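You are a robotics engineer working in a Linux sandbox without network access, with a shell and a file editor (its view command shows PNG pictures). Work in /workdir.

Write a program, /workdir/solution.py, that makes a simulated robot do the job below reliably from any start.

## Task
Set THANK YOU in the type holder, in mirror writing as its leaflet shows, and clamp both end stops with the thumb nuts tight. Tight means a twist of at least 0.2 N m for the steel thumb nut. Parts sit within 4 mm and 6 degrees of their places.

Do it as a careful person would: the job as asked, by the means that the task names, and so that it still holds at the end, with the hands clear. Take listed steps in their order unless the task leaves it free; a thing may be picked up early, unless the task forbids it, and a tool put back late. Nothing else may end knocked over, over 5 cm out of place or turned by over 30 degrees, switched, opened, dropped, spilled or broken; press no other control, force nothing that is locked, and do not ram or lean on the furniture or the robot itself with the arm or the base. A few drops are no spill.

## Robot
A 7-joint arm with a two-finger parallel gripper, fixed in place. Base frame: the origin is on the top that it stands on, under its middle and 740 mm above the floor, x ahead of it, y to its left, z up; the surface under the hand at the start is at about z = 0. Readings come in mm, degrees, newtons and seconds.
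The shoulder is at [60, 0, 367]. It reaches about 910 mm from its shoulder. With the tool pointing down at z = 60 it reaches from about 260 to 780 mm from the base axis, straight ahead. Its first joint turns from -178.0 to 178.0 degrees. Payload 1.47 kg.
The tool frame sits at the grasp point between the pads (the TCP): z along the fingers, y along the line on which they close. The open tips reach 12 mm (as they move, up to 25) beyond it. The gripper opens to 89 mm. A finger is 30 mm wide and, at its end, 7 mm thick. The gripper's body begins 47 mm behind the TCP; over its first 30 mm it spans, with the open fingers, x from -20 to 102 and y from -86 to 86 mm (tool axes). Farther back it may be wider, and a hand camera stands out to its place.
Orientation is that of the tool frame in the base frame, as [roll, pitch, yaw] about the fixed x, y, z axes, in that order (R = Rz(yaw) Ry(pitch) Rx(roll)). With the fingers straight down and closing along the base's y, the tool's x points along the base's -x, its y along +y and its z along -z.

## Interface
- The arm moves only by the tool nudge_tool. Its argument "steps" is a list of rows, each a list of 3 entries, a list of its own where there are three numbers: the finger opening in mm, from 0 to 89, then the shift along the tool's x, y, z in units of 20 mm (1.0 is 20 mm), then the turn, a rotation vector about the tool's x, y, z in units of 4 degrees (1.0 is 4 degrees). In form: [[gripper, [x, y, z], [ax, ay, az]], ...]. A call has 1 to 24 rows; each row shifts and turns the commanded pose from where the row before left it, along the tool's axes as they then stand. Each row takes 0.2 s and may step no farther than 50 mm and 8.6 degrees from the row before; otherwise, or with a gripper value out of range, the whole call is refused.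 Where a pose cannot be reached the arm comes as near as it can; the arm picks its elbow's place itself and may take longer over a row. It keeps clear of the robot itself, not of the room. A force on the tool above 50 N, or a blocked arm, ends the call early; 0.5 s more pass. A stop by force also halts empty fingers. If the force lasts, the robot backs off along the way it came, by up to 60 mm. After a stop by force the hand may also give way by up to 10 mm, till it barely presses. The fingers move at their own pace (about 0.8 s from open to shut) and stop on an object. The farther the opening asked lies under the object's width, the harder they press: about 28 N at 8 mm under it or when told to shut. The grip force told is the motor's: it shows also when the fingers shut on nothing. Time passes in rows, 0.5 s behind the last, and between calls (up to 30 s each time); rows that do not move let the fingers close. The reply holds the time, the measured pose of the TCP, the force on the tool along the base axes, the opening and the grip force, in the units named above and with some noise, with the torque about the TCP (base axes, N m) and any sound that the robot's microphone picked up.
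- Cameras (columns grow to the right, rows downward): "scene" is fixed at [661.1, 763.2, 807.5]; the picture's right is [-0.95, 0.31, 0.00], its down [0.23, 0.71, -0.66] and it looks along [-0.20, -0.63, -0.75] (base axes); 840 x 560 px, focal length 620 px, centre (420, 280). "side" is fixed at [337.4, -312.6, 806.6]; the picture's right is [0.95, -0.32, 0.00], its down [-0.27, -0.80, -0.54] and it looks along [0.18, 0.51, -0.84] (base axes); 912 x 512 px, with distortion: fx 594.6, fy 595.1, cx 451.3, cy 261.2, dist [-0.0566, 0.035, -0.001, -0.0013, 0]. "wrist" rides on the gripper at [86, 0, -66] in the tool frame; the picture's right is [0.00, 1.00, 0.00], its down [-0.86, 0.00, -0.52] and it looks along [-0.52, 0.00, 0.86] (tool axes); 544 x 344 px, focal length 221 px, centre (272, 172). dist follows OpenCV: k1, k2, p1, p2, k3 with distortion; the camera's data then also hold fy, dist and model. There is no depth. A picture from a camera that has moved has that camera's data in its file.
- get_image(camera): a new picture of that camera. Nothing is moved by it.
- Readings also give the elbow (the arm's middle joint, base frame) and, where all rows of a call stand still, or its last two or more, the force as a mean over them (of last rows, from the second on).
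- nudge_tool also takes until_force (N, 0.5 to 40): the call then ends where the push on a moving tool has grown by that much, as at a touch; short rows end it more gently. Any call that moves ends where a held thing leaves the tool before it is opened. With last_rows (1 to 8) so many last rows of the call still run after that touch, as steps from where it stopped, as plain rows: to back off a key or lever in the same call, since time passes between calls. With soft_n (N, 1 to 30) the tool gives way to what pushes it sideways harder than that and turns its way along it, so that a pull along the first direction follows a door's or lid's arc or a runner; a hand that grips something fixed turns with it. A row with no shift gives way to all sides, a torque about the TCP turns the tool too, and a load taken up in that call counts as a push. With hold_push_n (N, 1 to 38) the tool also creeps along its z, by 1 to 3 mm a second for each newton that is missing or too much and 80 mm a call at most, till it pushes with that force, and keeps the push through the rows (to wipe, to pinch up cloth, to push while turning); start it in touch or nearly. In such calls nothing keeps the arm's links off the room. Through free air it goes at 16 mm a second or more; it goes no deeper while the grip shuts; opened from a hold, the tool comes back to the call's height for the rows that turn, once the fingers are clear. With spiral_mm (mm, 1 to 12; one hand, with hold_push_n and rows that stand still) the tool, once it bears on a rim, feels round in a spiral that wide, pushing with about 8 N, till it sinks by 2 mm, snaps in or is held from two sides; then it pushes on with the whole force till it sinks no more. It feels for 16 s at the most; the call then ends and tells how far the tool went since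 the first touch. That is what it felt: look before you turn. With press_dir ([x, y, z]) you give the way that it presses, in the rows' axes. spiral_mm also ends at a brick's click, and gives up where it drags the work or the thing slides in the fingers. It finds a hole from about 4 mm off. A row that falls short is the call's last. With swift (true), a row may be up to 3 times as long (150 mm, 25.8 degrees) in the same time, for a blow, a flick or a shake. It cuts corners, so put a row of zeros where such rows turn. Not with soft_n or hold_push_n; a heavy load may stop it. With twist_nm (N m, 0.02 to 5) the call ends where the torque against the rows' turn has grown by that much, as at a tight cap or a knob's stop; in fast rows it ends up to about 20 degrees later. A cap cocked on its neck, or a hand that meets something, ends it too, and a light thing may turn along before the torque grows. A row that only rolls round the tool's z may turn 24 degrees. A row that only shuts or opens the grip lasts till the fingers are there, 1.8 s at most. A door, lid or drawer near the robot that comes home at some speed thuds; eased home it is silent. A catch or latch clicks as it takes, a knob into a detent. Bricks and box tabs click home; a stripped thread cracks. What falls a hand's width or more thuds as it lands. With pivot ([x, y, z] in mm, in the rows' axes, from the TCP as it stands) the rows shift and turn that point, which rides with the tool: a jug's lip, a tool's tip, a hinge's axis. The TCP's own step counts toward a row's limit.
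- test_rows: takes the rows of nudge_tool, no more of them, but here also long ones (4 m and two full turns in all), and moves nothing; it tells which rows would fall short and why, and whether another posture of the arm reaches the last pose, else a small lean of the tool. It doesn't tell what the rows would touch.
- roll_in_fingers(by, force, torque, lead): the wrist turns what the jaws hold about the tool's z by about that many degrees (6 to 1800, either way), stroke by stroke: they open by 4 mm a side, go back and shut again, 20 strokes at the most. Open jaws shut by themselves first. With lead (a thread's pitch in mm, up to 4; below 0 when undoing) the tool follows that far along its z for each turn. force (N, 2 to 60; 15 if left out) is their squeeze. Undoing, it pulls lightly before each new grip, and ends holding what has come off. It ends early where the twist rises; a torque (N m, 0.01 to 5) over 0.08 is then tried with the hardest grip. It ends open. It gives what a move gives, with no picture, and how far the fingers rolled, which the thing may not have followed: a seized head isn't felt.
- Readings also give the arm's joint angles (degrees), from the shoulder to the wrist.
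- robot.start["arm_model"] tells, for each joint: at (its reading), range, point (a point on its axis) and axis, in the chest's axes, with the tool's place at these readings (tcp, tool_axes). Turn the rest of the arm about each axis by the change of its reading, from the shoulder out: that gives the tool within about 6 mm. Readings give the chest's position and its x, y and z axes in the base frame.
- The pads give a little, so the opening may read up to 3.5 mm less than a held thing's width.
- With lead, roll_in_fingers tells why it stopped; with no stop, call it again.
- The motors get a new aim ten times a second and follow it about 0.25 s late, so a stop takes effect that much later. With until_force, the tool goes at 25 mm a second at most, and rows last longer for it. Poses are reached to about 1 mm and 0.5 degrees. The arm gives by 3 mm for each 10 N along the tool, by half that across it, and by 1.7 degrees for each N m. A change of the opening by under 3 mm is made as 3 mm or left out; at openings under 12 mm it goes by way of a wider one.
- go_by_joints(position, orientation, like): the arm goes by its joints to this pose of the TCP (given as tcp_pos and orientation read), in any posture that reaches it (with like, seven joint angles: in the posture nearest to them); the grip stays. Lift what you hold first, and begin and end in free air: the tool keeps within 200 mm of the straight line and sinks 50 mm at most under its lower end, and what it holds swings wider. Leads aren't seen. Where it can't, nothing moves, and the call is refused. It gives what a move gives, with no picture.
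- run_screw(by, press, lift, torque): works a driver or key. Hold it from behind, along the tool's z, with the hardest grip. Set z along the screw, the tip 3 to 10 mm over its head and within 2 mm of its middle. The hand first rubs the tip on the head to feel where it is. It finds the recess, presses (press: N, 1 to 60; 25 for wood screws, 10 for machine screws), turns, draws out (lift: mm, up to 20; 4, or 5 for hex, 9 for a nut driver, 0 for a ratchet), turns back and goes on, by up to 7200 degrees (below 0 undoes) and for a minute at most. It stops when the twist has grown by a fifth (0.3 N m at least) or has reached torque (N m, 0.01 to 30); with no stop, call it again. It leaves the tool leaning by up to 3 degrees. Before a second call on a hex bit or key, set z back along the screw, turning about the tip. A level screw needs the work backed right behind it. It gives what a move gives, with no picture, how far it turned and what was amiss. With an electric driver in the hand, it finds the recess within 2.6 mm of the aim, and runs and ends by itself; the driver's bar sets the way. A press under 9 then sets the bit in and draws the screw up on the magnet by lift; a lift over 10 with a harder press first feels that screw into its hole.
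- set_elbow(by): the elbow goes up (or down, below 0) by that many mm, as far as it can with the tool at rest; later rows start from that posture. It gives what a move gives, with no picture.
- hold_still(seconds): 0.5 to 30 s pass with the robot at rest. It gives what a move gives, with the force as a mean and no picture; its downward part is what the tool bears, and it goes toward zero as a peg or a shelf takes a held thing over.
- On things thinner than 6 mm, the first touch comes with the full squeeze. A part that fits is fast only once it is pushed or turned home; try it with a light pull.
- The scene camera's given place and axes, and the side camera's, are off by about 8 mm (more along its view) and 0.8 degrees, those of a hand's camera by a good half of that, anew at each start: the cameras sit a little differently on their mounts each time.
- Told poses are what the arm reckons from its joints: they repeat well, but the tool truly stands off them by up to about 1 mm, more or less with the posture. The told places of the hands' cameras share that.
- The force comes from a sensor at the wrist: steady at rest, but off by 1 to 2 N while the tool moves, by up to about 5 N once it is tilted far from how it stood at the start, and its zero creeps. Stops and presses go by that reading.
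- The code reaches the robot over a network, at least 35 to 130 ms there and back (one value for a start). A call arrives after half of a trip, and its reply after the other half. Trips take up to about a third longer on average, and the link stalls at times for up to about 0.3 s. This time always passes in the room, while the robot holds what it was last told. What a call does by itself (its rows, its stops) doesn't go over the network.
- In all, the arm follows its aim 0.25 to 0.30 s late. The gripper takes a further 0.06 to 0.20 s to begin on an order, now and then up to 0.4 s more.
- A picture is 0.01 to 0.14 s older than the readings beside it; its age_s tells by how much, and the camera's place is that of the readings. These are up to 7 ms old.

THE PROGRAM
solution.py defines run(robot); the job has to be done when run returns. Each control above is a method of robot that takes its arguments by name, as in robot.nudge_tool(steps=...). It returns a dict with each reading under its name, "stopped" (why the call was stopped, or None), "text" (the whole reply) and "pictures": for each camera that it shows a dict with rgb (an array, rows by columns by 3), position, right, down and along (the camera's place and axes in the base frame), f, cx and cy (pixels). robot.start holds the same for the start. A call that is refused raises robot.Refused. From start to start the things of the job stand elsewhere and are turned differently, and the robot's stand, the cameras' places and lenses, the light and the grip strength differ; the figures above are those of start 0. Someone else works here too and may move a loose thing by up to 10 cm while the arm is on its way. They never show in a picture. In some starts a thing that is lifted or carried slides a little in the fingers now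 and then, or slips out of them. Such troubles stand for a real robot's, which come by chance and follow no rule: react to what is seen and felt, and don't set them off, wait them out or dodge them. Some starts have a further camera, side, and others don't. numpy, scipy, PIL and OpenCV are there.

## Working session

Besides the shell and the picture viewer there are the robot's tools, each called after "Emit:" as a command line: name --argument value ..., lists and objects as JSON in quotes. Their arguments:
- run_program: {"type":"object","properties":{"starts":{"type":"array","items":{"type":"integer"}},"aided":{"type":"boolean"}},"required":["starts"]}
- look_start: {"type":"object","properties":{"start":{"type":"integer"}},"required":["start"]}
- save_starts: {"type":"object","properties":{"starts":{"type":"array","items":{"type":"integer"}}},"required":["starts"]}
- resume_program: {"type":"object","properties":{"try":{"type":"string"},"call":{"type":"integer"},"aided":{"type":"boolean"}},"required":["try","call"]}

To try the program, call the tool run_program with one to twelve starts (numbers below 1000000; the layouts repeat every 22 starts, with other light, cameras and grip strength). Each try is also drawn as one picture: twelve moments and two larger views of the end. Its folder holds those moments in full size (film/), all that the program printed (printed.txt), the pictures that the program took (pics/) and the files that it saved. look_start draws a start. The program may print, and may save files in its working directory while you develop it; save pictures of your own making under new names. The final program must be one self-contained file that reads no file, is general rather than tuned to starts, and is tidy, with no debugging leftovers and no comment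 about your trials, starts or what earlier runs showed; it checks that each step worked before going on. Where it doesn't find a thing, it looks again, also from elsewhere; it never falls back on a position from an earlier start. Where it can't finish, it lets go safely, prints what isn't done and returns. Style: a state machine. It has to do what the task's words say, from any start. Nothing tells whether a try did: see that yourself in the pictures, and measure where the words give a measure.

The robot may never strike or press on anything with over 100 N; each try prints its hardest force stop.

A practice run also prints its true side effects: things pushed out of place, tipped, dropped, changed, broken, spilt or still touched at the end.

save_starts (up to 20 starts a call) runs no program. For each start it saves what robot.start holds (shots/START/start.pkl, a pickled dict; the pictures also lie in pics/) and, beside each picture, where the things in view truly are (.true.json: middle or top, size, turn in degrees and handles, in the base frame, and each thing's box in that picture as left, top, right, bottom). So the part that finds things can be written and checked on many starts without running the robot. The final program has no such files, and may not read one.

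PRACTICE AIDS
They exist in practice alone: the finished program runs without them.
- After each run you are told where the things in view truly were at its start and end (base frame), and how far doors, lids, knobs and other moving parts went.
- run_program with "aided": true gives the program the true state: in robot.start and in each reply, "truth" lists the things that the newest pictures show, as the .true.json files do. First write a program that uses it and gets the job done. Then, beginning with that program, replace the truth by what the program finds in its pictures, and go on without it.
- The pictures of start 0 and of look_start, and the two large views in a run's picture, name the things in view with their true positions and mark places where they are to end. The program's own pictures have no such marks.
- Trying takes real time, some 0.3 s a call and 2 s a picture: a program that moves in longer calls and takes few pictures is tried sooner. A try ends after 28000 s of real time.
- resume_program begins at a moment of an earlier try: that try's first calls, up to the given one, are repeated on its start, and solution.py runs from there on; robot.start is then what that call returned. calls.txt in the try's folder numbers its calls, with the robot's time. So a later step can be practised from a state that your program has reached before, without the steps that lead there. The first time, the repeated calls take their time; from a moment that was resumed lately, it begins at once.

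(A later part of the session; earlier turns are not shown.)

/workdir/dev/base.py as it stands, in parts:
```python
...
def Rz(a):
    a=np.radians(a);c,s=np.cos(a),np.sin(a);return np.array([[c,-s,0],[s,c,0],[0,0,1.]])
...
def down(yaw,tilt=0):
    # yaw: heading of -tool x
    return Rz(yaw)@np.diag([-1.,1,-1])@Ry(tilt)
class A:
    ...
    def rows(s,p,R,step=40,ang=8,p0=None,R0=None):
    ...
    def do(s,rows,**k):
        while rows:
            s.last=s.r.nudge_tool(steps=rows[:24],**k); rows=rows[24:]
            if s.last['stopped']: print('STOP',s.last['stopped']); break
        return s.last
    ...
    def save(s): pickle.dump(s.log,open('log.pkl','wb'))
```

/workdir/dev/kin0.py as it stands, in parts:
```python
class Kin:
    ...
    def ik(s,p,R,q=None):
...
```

View /workdir/dev/a.png

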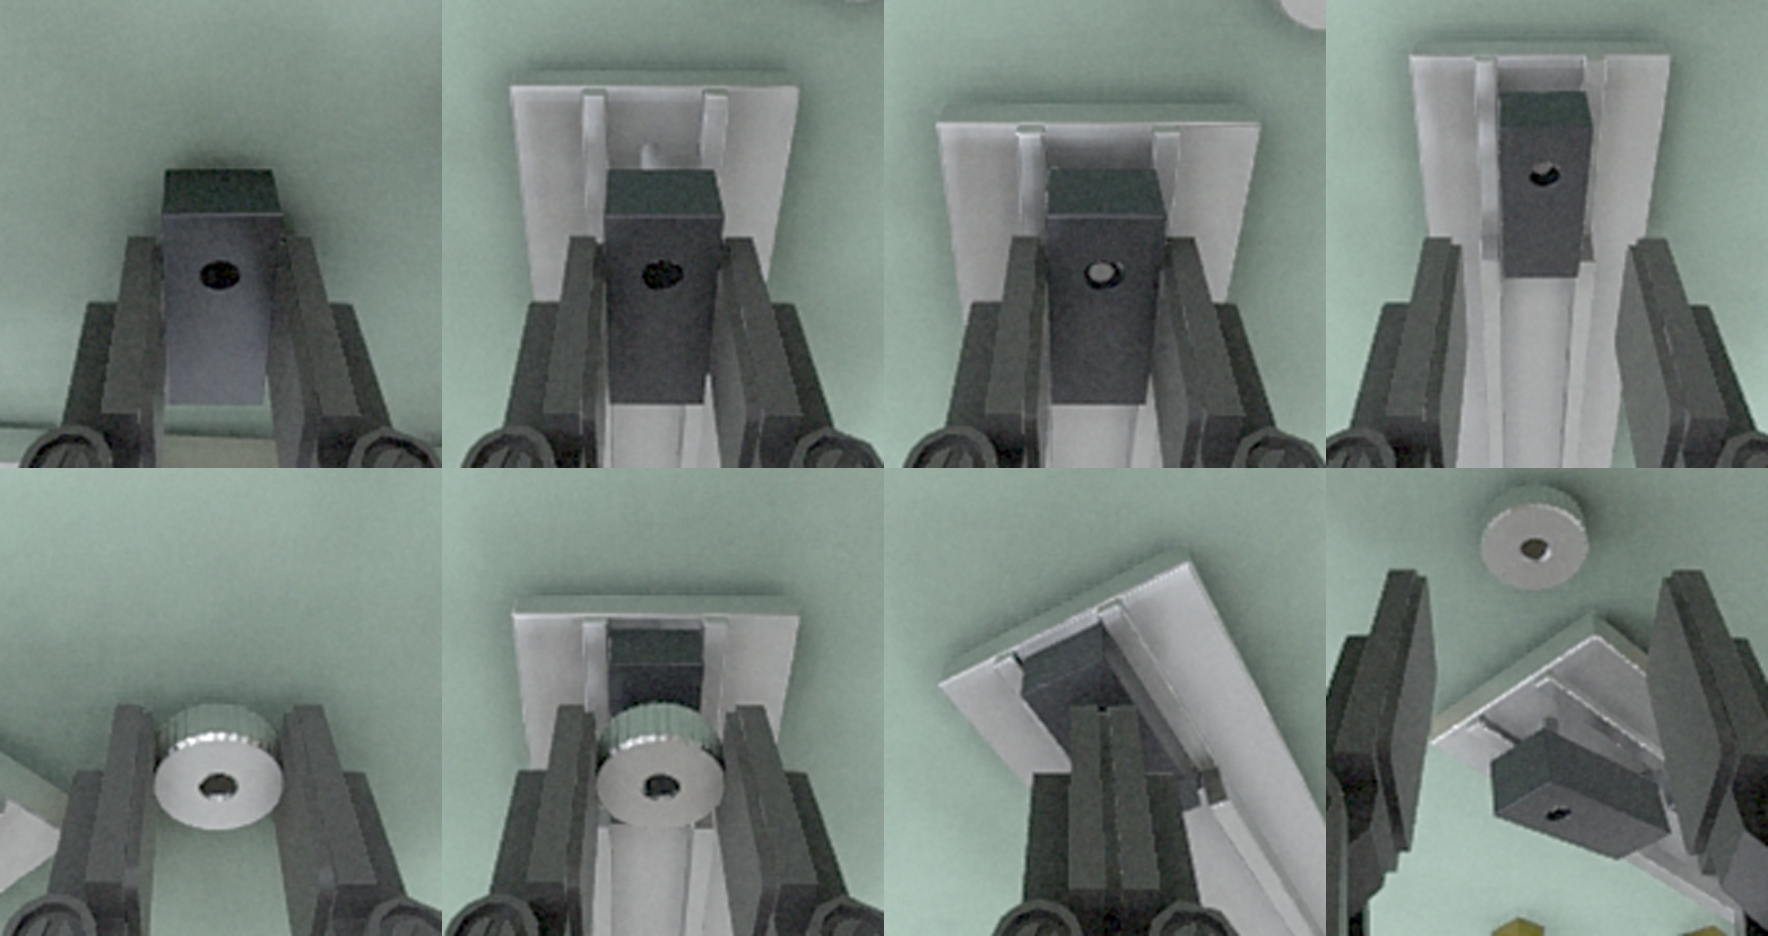

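Emit:
run_program --starts '[0]' --aided true

```text
start 0: the program ran to its end; ended at 57 s after 44 calls; force stops 0; side effects: none; picture: runs/007_start0/film.png
truly, at the start (base frame, mm): type holder middle [488.0, 149.0, 19.0], turned -135.0 degrees; letter t type middle [531.0, 395.0, 12.0], turned -9.0 degrees; letter h type middle [483.0, 33.0, 12.0], turned -2.0 degrees; letter a type middle [734.0, 136.0, 12.0], turned -179.0 degrees; letter n type middle [380.0, -83.0, 12.0], turned -70.0 degrees; letter k type middle [759.0, 396.0, 12.0], turned 148.0 degrees; brass space middle [468.0, -121.0, 10.0], turned -105.0 degrees; letter y type middle [394.0, 149.0, 12.0], turned -142.0 degrees; letter o type middle [246.0, 58.0, 12.0], turned 156.0 degrees; letter u type middle [473.0, 246.0, 12.0], turned 45.0 degrees; black end stop middle [560.0, 92.0, 8.0], turned -41.0 degrees; black end stop middle [539.0, 12.0, 8.0], turned 38.0 degrees; steel thumb nut middle [635.0, 235.0, 7.0], turned 177.0 degrees; steel thumb nut middle [441.0, -9.0, 7.0], turned 17.0 degrees; letter e type middle [696.0, 315.0, 12.0], turned -132.0 degrees
truly, at the end (base frame, mm): type holder middle [488.0, 149.0, 19.0], turned -135.0 degrees; letter t type middle [531.0, 395.0, 12.0], turned -9.0 degrees; letter h type middle [483.0, 33.0, 12.0], turned -2.0 degrees; letter a type middle [734.0, 136.0, 12.0], turned -179.0 degrees; letter n type middle [380.0, -83.0, 12.0], turned -70.0 degrees; letter k type middle [759.0, 396.0, 12.0], turned 148.0 degrees; brass space middle [468.0, -121.0, 10.0], turned -105.0 degrees; letter y type middle [394.0, 149.0, 12.0], turned -142.0 degrees; letter o type middle [246.0, 58.0, 12.0], turned 156.0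 degrees; letter u type middle [473.0, 246.0, 12.0], turned 45.0 degrees; black end stop middle [560.0, 92.0, 8.0], turned -41.0 degrees; black end stop middle [539.0, 12.0, 8.0], turned 38.0 degrees; steel thumb nut middle [635.0, 235.0, 7.0], turned 177.0 degrees; steel thumb nut middle [441.0, -9.0, 7.0], turned 17.0 degrees; letter v type middle [276.0, -7.0, 12.0], turned -135.0 degrees; letter e type middle [696.0, 315.0, 12.0], turned -132.0 degrees
 0.  0. ] 1 0 [-0.2 -0.5  0.4  0.1 -0.2 -0.1] [34.5, 20.1, -1.7, 129.8, 1.6, 30.2, 31.5]
[0.7 0.  0. ] 1 0 [-0.1  0.   0.3  0.1 -0.2  0. ] [34.4, 20.2, -1.7, 129.6, 1.6, 30.3, 31.4]
[0.7 0.  0. ] 1 0 [ 0.5 -0.8  0.1  0.1 -0.2  0. ] [34.4, 20.4, -1.7, 129.3, 1.6, 30.4, 31.3]
[0.7 0.  0. ] 1 0 [-0.2 -0.8  0.2  0.1 -0.2 -0.1] [34.4, 20.4, -1.7, 129.3, 1.6, 30.4, 31.4]
[0.7 0.  0. ] 1 0 [ 0.1 -0.3  0.6  0.1 -0.2  0. ] [34.3, 20.5, -1.7, 129.2, 1.6, 30.4, 31.2]
[0.  1.5 0. ] 1 0 [-0.1 -0.9  0.5  0.1 -0.2  0. ] [34.2, 20.4, -1.7, 129.4, 1.6, 30.3, 31.2]
[0.  1.5 0. ] 1 0 [ 0.5  0.1  0.5  0.1 -0.2  0. ] [34.0, 20.3, -1.8, 129.6, 1.7, 30.3, 30.8]
[0.  1.5 0. ] 1 0 [ 0.1 -0.5  0.5  0.1 -0.2  0. ] [33.9, 20.2, -1.8, 129.7, 1.7, 30.2, 30.8]
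[0.  1.5 0. ] 1 0 [-0.3 -0.7  0.5  0.1 -0.2  0. ] [33.9, 20.1, -1.8, 129.9, 1.7, 30.1, 30.7]
[0.  1.5 0. ] 1 0 [ 0.1  0.1  0.5  0.1 -0.2  0. ] [33.6, 20.0, -1.9, 130.1, 1.7, 30.1, 30.3]
[0. 0. 3.] 1 0 [ 0.2 -0.2 -0.3  0.1 -0.2  0. ] [33.6, 20.3, -1.8, 130.1, 1.7, 29.7, 30.3]
[0. 0. 3.] 1 0 [ 0.  -0.   0.2  0.1 -0.2  0. ] [33.6, 20.8, -1.8, 130.1, 1.8, 29.3, 30.3]
[0. 0. 3.] 1 0 [ 0.4 -0.1  0.4  0.1 -0.2  0. ] [33.6, 21.3, -1.8, 130.0, 1.8, 28.8, 30.3]
[0. 0. 3.] 1 0 [-0.1 -0.7 -0.2  0.1 -0.2  0. ] [33.6, 21.6, -1.7, 130.0, 1.8, 28.4, 30.4]
[0. 0. 3.] 1 0 [-0.2 -0.5 -0.2  0.1 -0.2 -0.1] [33.6, 22.1, -1.7, 130.0, 1.8, 28.0, 30.3]
[  0.   0. -10.] 10 0 [ 0.3 -0.2 -0.1  0.1 -0.2  0. ] [33.6, 20.6, -1.8, 130.1, 1.7, 29.4, 30.4]
[  0.   0. -10.] 10 0 [ 0.3 -0.7 -0.1  0.1 -0.2 -0.1] [33.6, 19.1, -1.8, 130.1, 1.6, 30.9, 30.5]
[  0.   0. -10.] 10 0 [ 0.  -0.5  0.2  0.1 -0.2  0. ] [33.6, 17.7, -1.8, 130.1, 1.5, 32.3, 30.6]
[  0.   0. -10.] 10 0 [-0.3 -0.5 -0.1  0.1 -0.2  0. ] [33.7, 16.2, -1.9, 130.0, 1.3, 33.9, 30.7]
[0. 0. 5.] 10 0 [ 0.2 -0.2 -0.4  0.1 -0.2  0. ] [33.6, 16.9, -1.8, 130.0, 1.4, 33.2, 30.7]
[0. 0. 5.] 10 0 [-0.4 -0.2  0.5  0.1 -0.2  0. ] [33.6, 17.8, -1.8, 130.1, 1.4, 32.3, 30.6]
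[0. 0. 5.] 10 0 [-0.2 -0.4  0.   0.1 -0.2  0. ] [33.5, 18.4, -1.7, 130.1, 1.5, 31.6, 30.6]
[0. 0. 5.] 10 0 [ 0.  -0.4  0.5  0.1 -0.2 -0.1] [33.5, 19.2, -1.7, 130.1, 1.5, 30.8, 30.5]
[ 0. 20.  0.] 1 3 [-0.3 -0.2  0.3  0.1 -0.2 -0.1] [31.8, 17.7, -2.1, 132.4, 1.7, 30.0, 28.2]
[ 0. 20.  0.] 1 3 [-0.1 -0.5  0.1  0.1 -0.2 -0.1] [30.1, 16.5, -2.6, 134.4, 2.0, 29.3, 25.8]
[ 0. 20.  0.] 1 3 [ 0.  -0.1 -0.2  0.1 -0.2  0. ] [28.3, 15.2, -3.2, 136.4, 2.2, 28.6, 23.3]
[ 0. 20.  0.] 1 3 [ 0.4 -0.3  0.3  0.1 -0.2 -0.1] [26.5, 14.2, -3.8, 138.0, 2.4, 28.1, 20.7]
```

```bash
cd /workdir; head -20 runs/007_start0/printed.txt
```

```text
gj [-0.4  0.3  0.2  0.1 -0.2  0. ]
[0. 0. 0.] 1 0 [-0.2  0.2  0.   0.1 -0.2  0. ] [34.4, 19.9, -1.7, 130.1, 1.6, 30.1, 31.3]
[0. 0. 0.] 3 0 [-0.3  0.2  0.   0.1 -0.2 -0.1] [34.4, 19.9, -1.7, 130.1, 1.6, 30.1, 31.3]
[0.   0.15 0.  ] 1 0 [-0.3   0.05  0.    0.1  -0.2   0.  ] [34.4, 19.9, -1.7, 130.1, 1.6, 30.1, 31.3]
[0.   0.15 0.  ] 1 0 [-0.3 -0.1  0.   0.1 -0.2 -0.1] [34.4, 19.9, -1.7, 130.1, 1.6, 30.1, 31.3]
[0.   0.15 0.  ] 1 0 [-0.3  -0.15  0.    0.1  -0.2   0.  ] [34.4, 19.9, -1.7, 130.1, 1.6, 30.1, 31.3]
[0.   0.15 0.  ] 1 0 [-0.3 -0.4  0.   0.1 -0.2 -0.1] [34.4, 19.9, -1.7, 130.1, 1.6, 30.1, 31.3]
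[0.   0.15 0.  ] 1 0 [-0.3  -0.55  0.    0.1  -0.2   0.  ] [34.4, 19.9, -1.7, 130.1, 1.6, 30.1, 31.3]
[0.   0.15 0.  ] 1 0 [-0.3 -0.7  0.   0.1 -0.2  0. ] [34.4, 19.9, -1.7, 130.1, 1.6, 30.1, 31.3]
[0.   0.15 0.  ] 1 0 [-0.3  -0.75  0.    0.1  -0.2  -0.1 ] [34.4, 19.9, -1.7, 130.1, 1.6, 30.1, 31.3]
[0.   0.15 0.  ] 1 0 [-0.3 -0.9  0.   0.1 -0.2  0. ] [34.4, 19.9, -1.7, 130.1, 1.6, 30.1, 31.3]
[ 0.  -0.4  0. ] 1 0 [-0.3 -0.6  0.   0.1 -0.2  0. ] [34.4, 19.9, -1.7, 130.1, 1.6, 30.1, 31.3]
[ 0.  -0.4  0. ] 1 0 [-0.3 -0.2  0.   0.1 -0.2  0. ] [34.4, 19.9, -1.7, 130.1, 1.6, 30.1, 31.3]
[ 0.  -0.4  0. ] 1 0 [ 0.2 -0.8  0.   0.1 -0.2 -0.1] [34.4, 20.0, -1.7, 130.0, 1.6, 30.2, 31.4]
[ 0.  -0.4  0. ] 1 0 [ 0.1 -0.3  0.1  0.1 -0.2  0. ] [34.4, 20.0, -1.7, 130.0, 1.6, 30.1, 31.4]
[ 0.  -0.4  0. ] 1 0 [ 0.1  0.1  0.   0.1 -0.2  0. ] [34.4, 20.0, -1.7, 130.0, 1.6, 30.1, 31.4]
[ 0.  -0.4  0. ] 1 0 [ 0.5 -0.6  0.3  0.1 -0.2 -0.1] [34.5, 20.1, -1.7, 129.8, 1.6, 30.2, 31.5]
[0.7 0.  0. ] 1 0 [-0.2 -0.5  0.4  0.1 -0.2 -0.1] [34.5, 20.1, -1.7, 129.8, 1.6, 30.2, 31.5]
[0.7 0.  0. ] 1 0 [-0.1  0.   0.3  0.1 -0.2  0. ] [34.4, 20.2, -1.7, 129.6, 1.6, 30.3, 31.4]
[0.7 0.  0. ] 1 0 [ 0.5 -0.8  0.1  0.1 -0.2  0. ] [34.4, 20.4, -1.7, 129.3, 1.6, 30.4, 31.3]
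```

Emit:
save_starts --starts '[22,43,1000,1001,2013,3001,4005,5002,6003,7007]'

```text
shots/22: start.pkl, pics/000_scene.true.json, pics/000_wrist.true.json, pics/000_side.true.json
shots/43: start.pkl, pics/000_scene.true.json, pics/000_wrist.true.json, pics/000_side.true.json
shots/1000: start.pkl, pics/000_scene.true.json, pics/000_wrist.true.json, pics/000_side.true.json
shots/1001: start.pkl, pics/000_scene.true.json, pics/000_wrist.true.json, pics/000_side.true.json
shots/2013: start.pkl, pics/000_scene.true.json, pics/000_wrist.true.json, pics/000_side.true.json
shots/3001: start.pkl, pics/000_scene.true.json, pics/000_wrist.true.json, pics/000_side.true.json
shots/4005: start.pkl, pics/000_scene.true.json, pics/000_wrist.true.json, pics/000_side.true.json
shots/5002: start.pkl, pics/000_scene.true.json, pics/000_wrist.true.json, pics/000_side.true.json
shots/6003: start.pkl, pics/000_scene.true.json, pics/000_wrist.true.json, pics/000_side.true.json
shots/7007: start.pkl, pics/000_scene.true.json, pics/000_wrist.true.json, pics/000_side.true.json
```

```bash
cd /workdir; python3 -c "
import json,pickle,os
for s in (22,43,1000,1001,2013,3001,4005,5002,6003,7007):
    d=pickle.load(open(f'shots/{s}/start.pkl','rb'))
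    T={}
    for c in d['pictures']:
        for t in json.load(open(f'shots/{s}/pics/000_{c}.true.json'))['things']:
            T[(t['name'],tuple(t['centre']))]=t
    print(s,s%22,d['tcp_pos'],list(d['pictures']),d['pictures']['scene']['position'],'; '.join(f\"{t['name'].replace('letter ','').replace(' type','')} {t['centre'][0]:.0f},{t['centre'][1]:.0f} y{t['yaw']:.0f}\" for t in list(T.values())[:4]))
"
cat dev/base.py dev/kin0.py > solution.py; cat >> solution.py <<'EOF'
def run(robot):
    a=A(robot); K=Kin(robot.start); out=[]
    def gj(p,R):
        p=np.array(p,float); q=K.ik(p,R)
        a.last=robot.go_by_joints(position=p.tolist(),orientation=Rot.from_matrix(R).as_euler('xyz',degrees=True).tolist(),like=q.tolist())
    R=down(180); p=np.array([450,250,120.]); gj(p,R)
    def step(tag,d,n=1,z=0,**k):
        nonlocal p
        d=np.array(d,float); p=p+R@d
        a.last=robot.nudge_tool(steps=[[89,(d/20/n).tolist(),[0,0,0]]]*n+[[89,[0,0,0],[0,0,0]]]*z,**k); out.append((tag,p.copy(),a.p))
    for i in range(30): step('x',[.3,0,0])
    for i in range(30): step('-x',[-.3,0,0])
    for i in range(30): step('z',[0,0,.3])
    for i in range(10): step('a',[0,0,5]); step('b',[0,0,-5])
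    for i in range(10): step('c',[0,0,2],hold_push_n=1) if 0 else step('c',[0,0,2],soft_n=5)
    for i in range(12): gj(p+[0,0,20],R); gj(p,R); out.append(('gj',p.copy(),a.p))
    pickle.dump(out,open('out.pkl','wb'))
EOF
```

```text
22 0 [402.6, 74.9, 349.5] ['scene', 'wrist', 'side'] [772.6 855.1 664.9] type holder 488,148 y-135; t 531,395 y-9; h 483,33 y-2; a 734,136 y-179
43 21 [489.0, 214.4, 250.2] ['scene', 'wrist', 'side'] [-225.8  970.9  622.2] type holder 117,264 y-169; t 419,578 y-4; h 362,224 y-87; a 216,622 y120
1000 10 [11.0, 492.7, 272.4] ['scene', 'wrist', 'side'] [-129.5  914.6  764.8] type holder 240,300 y-90; t 356,245 y-111; h 324,307 y-16; a 114,479 y-78
1001 11 [460.2, 30.7, 316.8] ['scene', 'wrist', 'side'] [483.3 731.  816.1] type holder 346,78 y-135; t 529,194 y170; h 160,-47 y134; a 582,153 y30
2013 11 [441.7, 299.9, 309.7] ['scene', 'wrist', 'side'] [682.2 761.3 706.9] type holder 346,78 y-135; t 529,194 y170; h 160,-47 y134; a 582,153 y30
3001 9 [-51.9, 508.5, 246.7] ['scene', 'wrist', 'side'] [-155.8  808.3  677.3] type holder 245,318 y85; t 144,434 y113; h 347,-21 y-156; a 210,490 y-136
4005 1 [282.6, 339.1, 242.4] ['scene', 'wrist', 'side'] [-158.1  872.6  871. ] type holder 198,399 y159; t 243,769 y120; h 317,259 y-16; a 282,521 y146
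5002 8 [105.0, 353.4, 262.5] ['scene', 'wrist', 'side'] [-159.1 1051.6  600.6] type holder 222,350 y85; t 269,627 y126; h 373,426 y25; a 305,495 y-49
6003 19 [351.8, 307.8, 285.0] ['scene', 'wrist', 'side'] [681.3 695.5 813.2] type holder 417,78 y-135; t 540,33 y-114; h 159,-47 y36; a 767,268 y110
7007 11 [447.0, 292.5, 311.0] ['scene', 'wrist', 'side'] [721.  826.6 589.9] type holder 346,78 y-135; t 529,194 y170; h 160,-47 y134; a 582,153 y30
```

Emit:
run_program --starts '[0]'

```text
start 0: the program ran to its end; ended at 127 s after 145 calls; force stops 0; side effects: none; picture: runs/009_start0/film.png
truly, at the start (base frame, mm): type holder middle [488.0, 149.0, 19.0], turned -135.0 degrees; letter t type middle [531.0, 395.0, 12.0], turned -9.0 degrees; letter h type middle [483.0, 33.0, 12.0], turned -2.0 degrees; letter a type middle [734.0, 136.0, 12.0], turned -179.0 degrees; letter n type middle [380.0, -83.0, 12.0], turned -70.0 degrees; letter k type middle [759.0, 396.0, 12.0], turned 148.0 degrees; brass space middle [468.0, -121.0, 10.0], turned -105.0 degrees; letter y type middle [394.0, 149.0, 12.0], turned -142.0 degrees; letter o type middle [246.0, 58.0, 12.0], turned 156.0 degrees; letter u type middle [473.0, 246.0, 12.0], turned 45.0 degrees; black end stop middle [560.0, 92.0, 8.0], turned -41.0 degrees; black end stop middle [539.0, 12.0, 8.0], turned 38.0 degrees; steel thumb nut middle [635.0, 235.0, 7.0], turned 177.0 degrees; steel thumb nut middle [441.0, -9.0, 7.0], turned 17.0 degrees; letter e type middle [696.0, 315.0, 12.0], turned -132.0 degrees
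truly, at the end (base frame, mm): type holder middle [488.0, 149.0, 19.0], turned -135.0 degrees; letter t type middle [531.0, 395.0, 12.0], turned -9.0 degrees; letter h type middle [483.0, 33.0, 12.0], turned -2.0 degrees; letter a type middle [734.0, 136.0, 12.0], turned -179.0 degrees; letter n type middle [380.0, -83.0, 12.0], turned -70.0 degrees; letter k type middle [759.0, 396.0, 12.0], turned 148.0 degrees; brass space middle [468.0, -121.0, 10.0], turned -105.0 degrees; letter y type middle [394.0, 149.0, 12.0], turned -142.0 degrees; letter o type middle [246.0, 58.0, 12.0], turned 156.0 degrees; letter u type middle [473.0, 246.0, 12.0], turned 45.0 degrees; black end stop middle [560.0, 92.0, 8.0], turned -41.0 degrees; black end stop middle [539.0, 12.0, 8.0], turned 38.0 degrees; steel thumb nut middle [635.0, 235.0, 7.0], turned 177.0 degrees; steel thumb nut middle [441.0, -9.0, 7.0], turned 17.0 degrees; letter e type middle [696.0, 315.0, 12.0], turned -132.0 degrees; letter v type middle [276.0, -7.0, 12.0], turned -135.0 degrees
```

```bash
cd /workdir; python3 - <<'EOF'
import pickle,numpy as np
np.set_printoptions(precision=1,suppress=True,linewidth=200)
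o=pickle.load(open('runs/009_start0/out.pkl','rb'))
for tag in ('x','-x','z'):
    last=None;s=''
    for t,c,m in o:
        if t==tag:
            if last is None or np.abs(m-last).max()>.15: s+=f'\n  cmd {c} -> {m}'
            last=m
    print(tag,s)
for tag in ('a','b','c','gj'):
    print(tag,' '.join(str(m-c) for t,c,m in o if t==tag))
EOF
```

```text
x 
  cmd [450.3 250.  120. ] -> [449.9 250.2 120.2]
  cmd [450.6 250.  120. ] -> [451.2 249.6 120. ]
  cmd [450.9 250.  120. ] -> [451.  249.7 119.9]
  cmd [451.8 250.  120. ] -> [451.8 249.4 120. ]
  cmd [452.4 250.  120. ] -> [452.2 250.5 119.7]
  cmd [452.7 250.  120. ] -> [453.  250.2 119.8]
  cmd [453.9 250.  120. ] -> [454.3 249.7 119.9]
  cmd [455.1 250.  120. ] -> [455.1 249.4 119.8]
  cmd [456. 250. 120.] -> [456.4 250.  119.9]
  cmd [457.2 250.  120. ] -> [457.3 249.7 119.6]
  cmd [458.1 250.  120. ] -> [458.4 249.3 119.6]
  cmd [458.4 250.  120. ] -> [458.2 249.3 119.6]
  cmd [459. 250. 120.] -> [459.8 250.  119.6]
-x 
  cmd [458.7 250.  120. ] -> [459.7 250.  119.5]
  cmd [458.4 250.  120. ] -> [458.3 250.5 119.6]
  cmd [458.1 250.  120. ] -> [458.2 249.6 119.5]
  cmd [457.5 250.  120. ] -> [457.2 249.7 119.6]
  cmd [456.6 250.  120. ] -> [456.3 250.2 119.5]
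  cmd [455.4 250.  120. ] -> [455.7 250.4 119.6]
  cmd [454.8 250.  120. ] -> [455.  249.4 119.6]
  cmd [454.5 250.  120. ] -> [454.  250.  119.6]
  cmd [453.3 250.  120. ] -> [453.2 250.1 120.6]
  cmd [452.4 250.  120. ] -> [452.2 250.3 120.3]
  cmd [452.1 250.  120. ] -> [452.3 250.1 120.2]
  cmd [451.5 250.  120. ] -> [451.  249.5 120.3]
  cmd [450.3 250.  120. ] -> [449.9 250.2 120.1]
  cmd [450. 250. 120.] -> [450.1 250.2 120.1]
z 
  cmd [450.  250.  119.7] -> [450.  250.2 120.1]
  cmd [450.  250.  119.4] -> [450.  250.2 119.2]
  cmd [450.  250.  118.5] -> [450.  249.9 118. ]
  cmd [450.  250.  117.3] -> [450.2 250.  116.9]
  cmd [450.  250.  116.4] -> [450.  250.1 116.2]
  cmd [450.  250.  115.2] -> [450.2 250.1 115. ]
  cmd [450.  250.  114.3] -> [450.1 250.3 113.8]
  cmd [450.  250.  113.4] -> [450.1 250.1 112.8]
  cmd [450.  250.  113.1] -> [450.2 250.2 113. ]
  cmd [450.  250.  112.2] -> [450.1 250.2 111.8]
  cmd [450.  250.  111.9] -> [450.1 250.2 112. ]
  cmd [450.  250.  111.3] -> [450.1 249.8 110.8]
  cmd [450. 250. 111.] -> [450.2 249.9 111. ]
a [ 0.3  0.  -0.2] [ 0.  -0.2  0.1] [ 0.  -0.2 -0.2] [ 0.3 -0.2  0.1] [ 0.3 -0.1  0.5] [ 0.1  0.1 -0. ] [ 0.2 -0.3  0.6] [-0.1  0.1  0.3] [ 0.1  0.2 -0.1] [0.2 0.3 0.3]
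b [ 0.  -0.3 -0.3] [-0.1 -0.2  0.3] [ 0.  -0.2 -0.3] [-0.2 -0.2 -0.1] [ 0.1 -0.2  0.4] [ 0.1 -0.1 -0.1] [-0.3 -0.1 -0. ] [-0.3 -0.3  0.1] [-0.2 -0.2 -0.4] [-0.3  0.   0.4]
c [-0.1 -0.2  0.1] [-0.3  0.  -0. ] [-0.1 -0.1  0.1] [-0.2  0.1 -0. ] [ 0.   0.2 -0.1] [ 0.   0.  -0.3] [ 0.2  0.  -0.1] [ 0.   0.3 -0.2] [ 0.2  0.2 -0.2] [ 0.2  0.2 -0.6]
gj [-0.2 -0.2 -0.4] [0.  0.  0.3] [ 0.1  0.1 -0.3] [0.2 0.3 0.5] [-0.1  0.2  0.6] [-0.5  0.   0.4] [ 0.3 -0.2  0.7] [-0.2  0.3 -0.1] [0.3 0.1 0.5] [ 0.1 -0.3  0.4] [ 0.3 -0.3  0.3] [ 0.4 -0.2  0.5]
```

```bash
cd /workdir; cat > dev/exp_common.py <<'EOF'
class X(A):
    def __init__(s,robot):
        A.__init__(s,robot); s.K=Kin(robot.start); s.cp=s.p; s.cR=s.R
    def gj(s,p,R):
        p=np.array(p,float); q=s.K.ik(p,R)
        s.last=s.r.go_by_joints(position=p.tolist(),orientation=Rot.from_matrix(R).as_euler('xyz',degrees=True).tolist(),like=q.tolist()); s.cp=p; s.cR=s.R
    def mv(s,p,R=None,step=40,**k):
        p=np.array(p,float); R=s.cR if R is None else R
        s.do(s.rows(p,R,step,p0=s.cp,R0=s.cR),**k); s.cp=p; s.cR=R
        if s.last['stopped']: s.cp=s.p
    def snap(s,tag,cam='wrist'):
        d=A.snap(s,tag,cam); d['st']={k:v for k,v in s.last.items() if k not in('pictures','truth')}; return d
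    def g(s,g):
        s.grip=g; s.do([[g,[0,0,0],[0,0,0]]]); print('grip',g,s.last['gripper_width'],s.last['grasp_force'],s.last['wrist_force'])
    def short(s,t=''): print(t,'|',(s.last['stopped'] or '')[:150],s.p,s.last['orientation'],s.last['wrist_force'],s.last['ft_torque'],s.last['clock'],{k:v for k,v in s.last.items() if k not in s.r.start and 'joints allow' not in k and k!='mean force'})
    def tr(s,n,cam='wrist'):
        r=s.r.get_image(camera=cam); o=[t for t in r['truth'] if any(k in t['name'] for k in n)]; print([(t['name'],t['centre'],t['yaw'],t['tilt']) for t in o]); return o
EOF
cat dev/base.py dev/kin0.py dev/exp_common.py > solution.py; cat >> solution.py <<'EOF'
def run(robot):
    a=X(robot)
    c=np.array([488.4,148.8,0.]);u=Rz(45)[:,0]; v=Rz(45)[:,1]; Z=np.array([0,0,1.])
    R=down(225); p=np.array([473.8,245.45,0])+7.5*u
    a.g(40); a.gj(p+70*Z,R); a.mv(p+60*Z); t=a.tr([' u '])[0]
    R=down(180+t['yaw']); p=np.array(t['centre'][:2]+[0])+7.5*R[:,0]; a.gj(p+70*Z,R); a.snap('above')
    a.mv(p+35*Z); a.snap('at'); a.g(0); a.snap('gripped'); a.mv(p+90*Z); a.snap('lifted'); a.tr([' u '])
    R=down(225); p=c+(-66.5+7.5)*u
    a.gj(p+90*Z,R); a.mv(p+66*Z,R); a.short('over'); a.snap('over')
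    a.mv(p+50*Z,step=1,until_force=4); a.short('in'); a.snap('in')
    a.g(30); a.snap('open'); a.mv(p+90*Z); a.snap('up'); a.tr(['holder',' u '])
    # stop
    R=down(139); p=np.array([559.6,92.2,0]); a.g(40); a.gj(p+70*Z,R); a.tr(['stop']); a.mv(p+31.5*Z,R); a.g(0); a.snap('stop gripped'); a.mv(p+90*Z)
    R=down(225); p=c+102.7*u; a.gj(p+90*Z,R); a.mv(p+72*Z,R); a.snap('stop over')
    for z in (66,62,58,54,50,47,45,43,42):
        a.mv(p+z*Z,step=1); a.short(z)
        if a.last['wrist_force'][2]>15: break
    a.snap('stop in')
    a.g(32); a.mv(p+90*Z); a.snap('up'); a.tr(['holder','stop'])
    # nut
    R=down(180); p=np.array([635,235,0]); a.g(45); a.gj(p+70*Z,R); a.snap('nut'); a.tr(['nut']); a.mv(p+28*Z); a.g(0); a.g(45); R=down(270); a.gj(p+28*Z,R); a.g(0); a.snap('nut gripped'); a.mv(p+90*Z)
    R=down(225); p=c+114.7*u; a.gj(p+90*Z,R); a.mv(p+70*Z,R); a.snap('nut over')
    a.mv(p+58*Z,step=.7,until_force=4); a.short('nut in'); a.snap('nut in')
    a.last=robot.nudge_tool(steps=[[0,[0,0,0],[0,0,0]]]*6,hold_push_n=6); a.short('push'); a.tr(['nut'])
    for k in range(8):
        a.last=robot.roll_in_fingers(by=900,force=15,torque=.3,lead=1.0); a.short('roll'); a.snap('roll'); a.tr(['holder','nut'])
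        if a.last['stopped'] : break
    print(a.last['text'])
    a.grip=45; a.cp=a.p; a.cR=a.R; a.mv(p+90*Z); a.snap('end'); a.tr(['holder','nut','stop'])
    a.g(40); R=down(225); p=c+20*u; a.gj(p+90*Z,R); a.mv(p+44*Z,R); a.g(0)
    for k in range(1,5): a.mv(p+44*Z+v*1.5*k); a.short('side')
    a.tr(['holder'])
    if abs(a.last['wrist_force'][1])<5:
        for k in range(1,4): a.mv(p+(44+3*k)*Z+v*6); a.short('lift')
        a.tr(['holder'])
    a.mv(p+44*Z); a.g(45); a.mv(p+90*Z)
    a.save()
EOF
```

```text
(no output)
```

Emit:
run_program --starts '[0]' --aided true

```text
start 0: the program ran to its end; ended at 230 s after 93 calls; force stops 0; side effects: none; picture: runs/010_start0/film.png
truly, at the start (base frame, mm): type holder middle [488.0, 149.0, 19.0], turned -135.0 degrees; letter t type middle [531.0, 395.0, 12.0], turned -9.0 degrees; letter h type middle [483.0, 33.0, 12.0], turned -2.0 degrees; letter a type middle [734.0, 136.0, 12.0], turned -179.0 degrees; letter n type middle [380.0, -83.0, 12.0], turned -70.0 degrees; letter k type middle [759.0, 396.0, 12.0], turned 148.0 degrees; brass space middle [468.0, -121.0, 10.0], turned -105.0 degrees; letter y type middle [394.0, 149.0, 12.0], turned -142.0 degrees; letter o type middle [246.0, 58.0, 12.0], turned 156.0 degrees; letter u type middle [473.0, 246.0, 12.0], turned 45.0 degrees; black end stop middle [560.0, 92.0, 8.0], turned -41.0 degrees; black end stop middle [539.0, 12.0, 8.0], turned 38.0 degrees; steel thumb nut middle [635.0, 235.0, 7.0], turned 177.0 degrees; steel thumb nut middle [441.0, -9.0, 7.0], turned 17.0 degrees; letter e type middle [696.0, 315.0, 12.0], turned -132.0 degrees
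truly, at the end (base frame, mm): type holder middle [482.0, 152.0, 19.0], turned -135.0 degrees; letter t type middle [531.0, 395.0, 12.0], turned -9.0 degrees; letter h type middle [483.0, 33.0, 12.0], turned -2.0 degrees; letter a type middle [734.0, 136.0, 12.0], turned -179.0 degrees; letter n type middle [380.0, -83.0, 12.0], turned -70.0 degrees; letter k type middle [759.0, 396.0, 12.0], turned 148.0 degrees; brass space middle [468.0, -121.0, 10.0], turned -105.0 degrees; letter y type middle [394.0, 149.0, 12.0], turned -142.0 degrees; letter o type middle [246.0, 58.0, 12.0], turned 156.0 degrees; letter u type middle [436.0, 105.0, 32.0], turned 45.0 degrees; black end stop middle [556.0, 224.0, 19.0], turned 45.0 degrees; black end stop middle [539.0, 12.0, 8.0], turned 38.0 degrees; steel thumb nut middle [564.0, 233.0, 33.0], turned 122.0 degrees; steel thumb nut middle [441.0, -9.0, 7.0], turned 17.0 degrees; letter e type middle [696.0, 315.0, 12.0], turned -132.0 degrees; letter v type middle [276.0, -7.0, 12.0], turned -135.0 degrees
179.8, -0.4, -135.8] [-0.6, 0.0, -0.2] [-0.01, -0.09, 0.0] 115.3 {'fingers rolled': 900.0, 'strokes': 6}
[('type holder', [488.0, 148.0, 19.0], -135.0, 0), ('steel thumb nut', [569.0, 229.0, 37.0], -50.0, 0), ('steel thumb nut', [441.0, -9.0, 7.0], 17.0, 0)]
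roll |  [569.7 229.3  56.2] [178.9, 0.0, -136.3] [-0.1, -0.4, 0.0] [0.03, -0.02, 0.0] 175.2 {'fingers rolled': 900.0, 'strokes': 6}
[('type holder', [488.0, 148.0, 19.0], -135.0, 0), ('steel thumb nut', [569.0, 229.0, 34.0], 126.0, 0), ('steel thumb nut', [441.0, -9.0, 7.0], 17.0, 0)]
roll | the twist at the wrist rose to the torque asked for [569.5 229.6  55.6] [179.3, 0.4, -136.5] [-0.4, -0.3, -0.4] [0.03, -0.07, 0.01] 210.7 {'fingers rolled': 356.0, 'strokes': 4}
[('type holder', [488.0, 148.0, 19.0], -135.0, 0), ('steel thumb nut', [569.0, 229.0, 33.0], 122.0, 0), ('steel thumb nut', [441.0, -9.0, 7.0], 17.0, 0)]
clock: 210.7
tcp_pos: [569.5, 229.6, 55.6]
orientation: [179.3, 0.4, -136.5]
wrist_force: [-0.4, -0.3, -0.4]
mean force: [-0.41, -0.2, -0.49]
ft_torque: [0.03, -0.07, 0.01]
gripper_width: 38.4
grasp_force: 0.1
joint angles: [47.7, 45.8, -25.2, 104.4, 32.0, 36.9, 139.4]
elbow: [240.1, 165.1, 537.0]
chest position: [-0.1, -0.0, 367.1]
chest axes: [[1.0, 0.0, 0.0], [0.0, 1.0, 0.0], [0.0, 0.0, 1.0]]
fingers rolled: 356.0
strokes: 4
stopped: the twist at the wrist rose to the torque asked for
[('type holder', [488.0, 148.0, 19.0], -135.0, 0), ('black end stop', [561.0, 221.0, 19.0], 45.0, 0), ('black end stop', [539.0, 12.0, 8.0], 38.0, 0), ('steel thumb nut', [569.0, 229.0, 33.0], 122.0, 0), ('steel thumb nut', [441.0, -9.0, 7.0], 17.0, 0)]
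grip 40 39.6 0.0 [-0.1, -0.4, -0.3]
grip 0 33.6 28.3 [-0.2, -0.7, 0.9]
side |  [503.  163.2  43.7] [180.0, 0.0, 44.9] [1.8, -0.9, 0.2] [-0.11, 0.06, -0.09] 220.7 {}
side |  [502.9 163.2  43.7] [179.9, 0.0, 44.9] [5.0, -2.8, -0.2] [-0.14, -0.09, -0.1] 221.6 {}
side |  [502.9 163.2  43.7] [179.8, 0.0, 44.9] [6.9, -4.5, -0.2] [0.22, -0.18, 0.04] 222.4 {}
side |  [502.9 163.2  43.7] [179.8, -0.1, 44.9] [7.6, -4.8, -0.5] [0.09, 0.03, 0.04] 223.2 {}
[('type holder', [488.0, 148.0, 19.0], -135.0, 0)]
lift |  [500.4 163.9  43.8] [179.8, 0.0, 45.0] [7.2, -3.1, -4.7] [0.19, -0.16, 0.22] 224.2 {}
lift |  [496.6 164.8  44. ] [180.0, 0.3, 45.1] [3.9, -1.6, -8.0] [0.1, -0.27, 0.25] 225.0 {}
lift |  [494.5 165.3  44.4] [-179.8, 0.6, 45.2] [0.7, -1.6, -14.5] [0.13, -0.09, 0.06] 225.8 {}
[('type holder', [480.0, 150.0, 19.0], -135.0, 0)]
grip 45 44.4 0.1 [-0.1, -0.4, -0.4]
```

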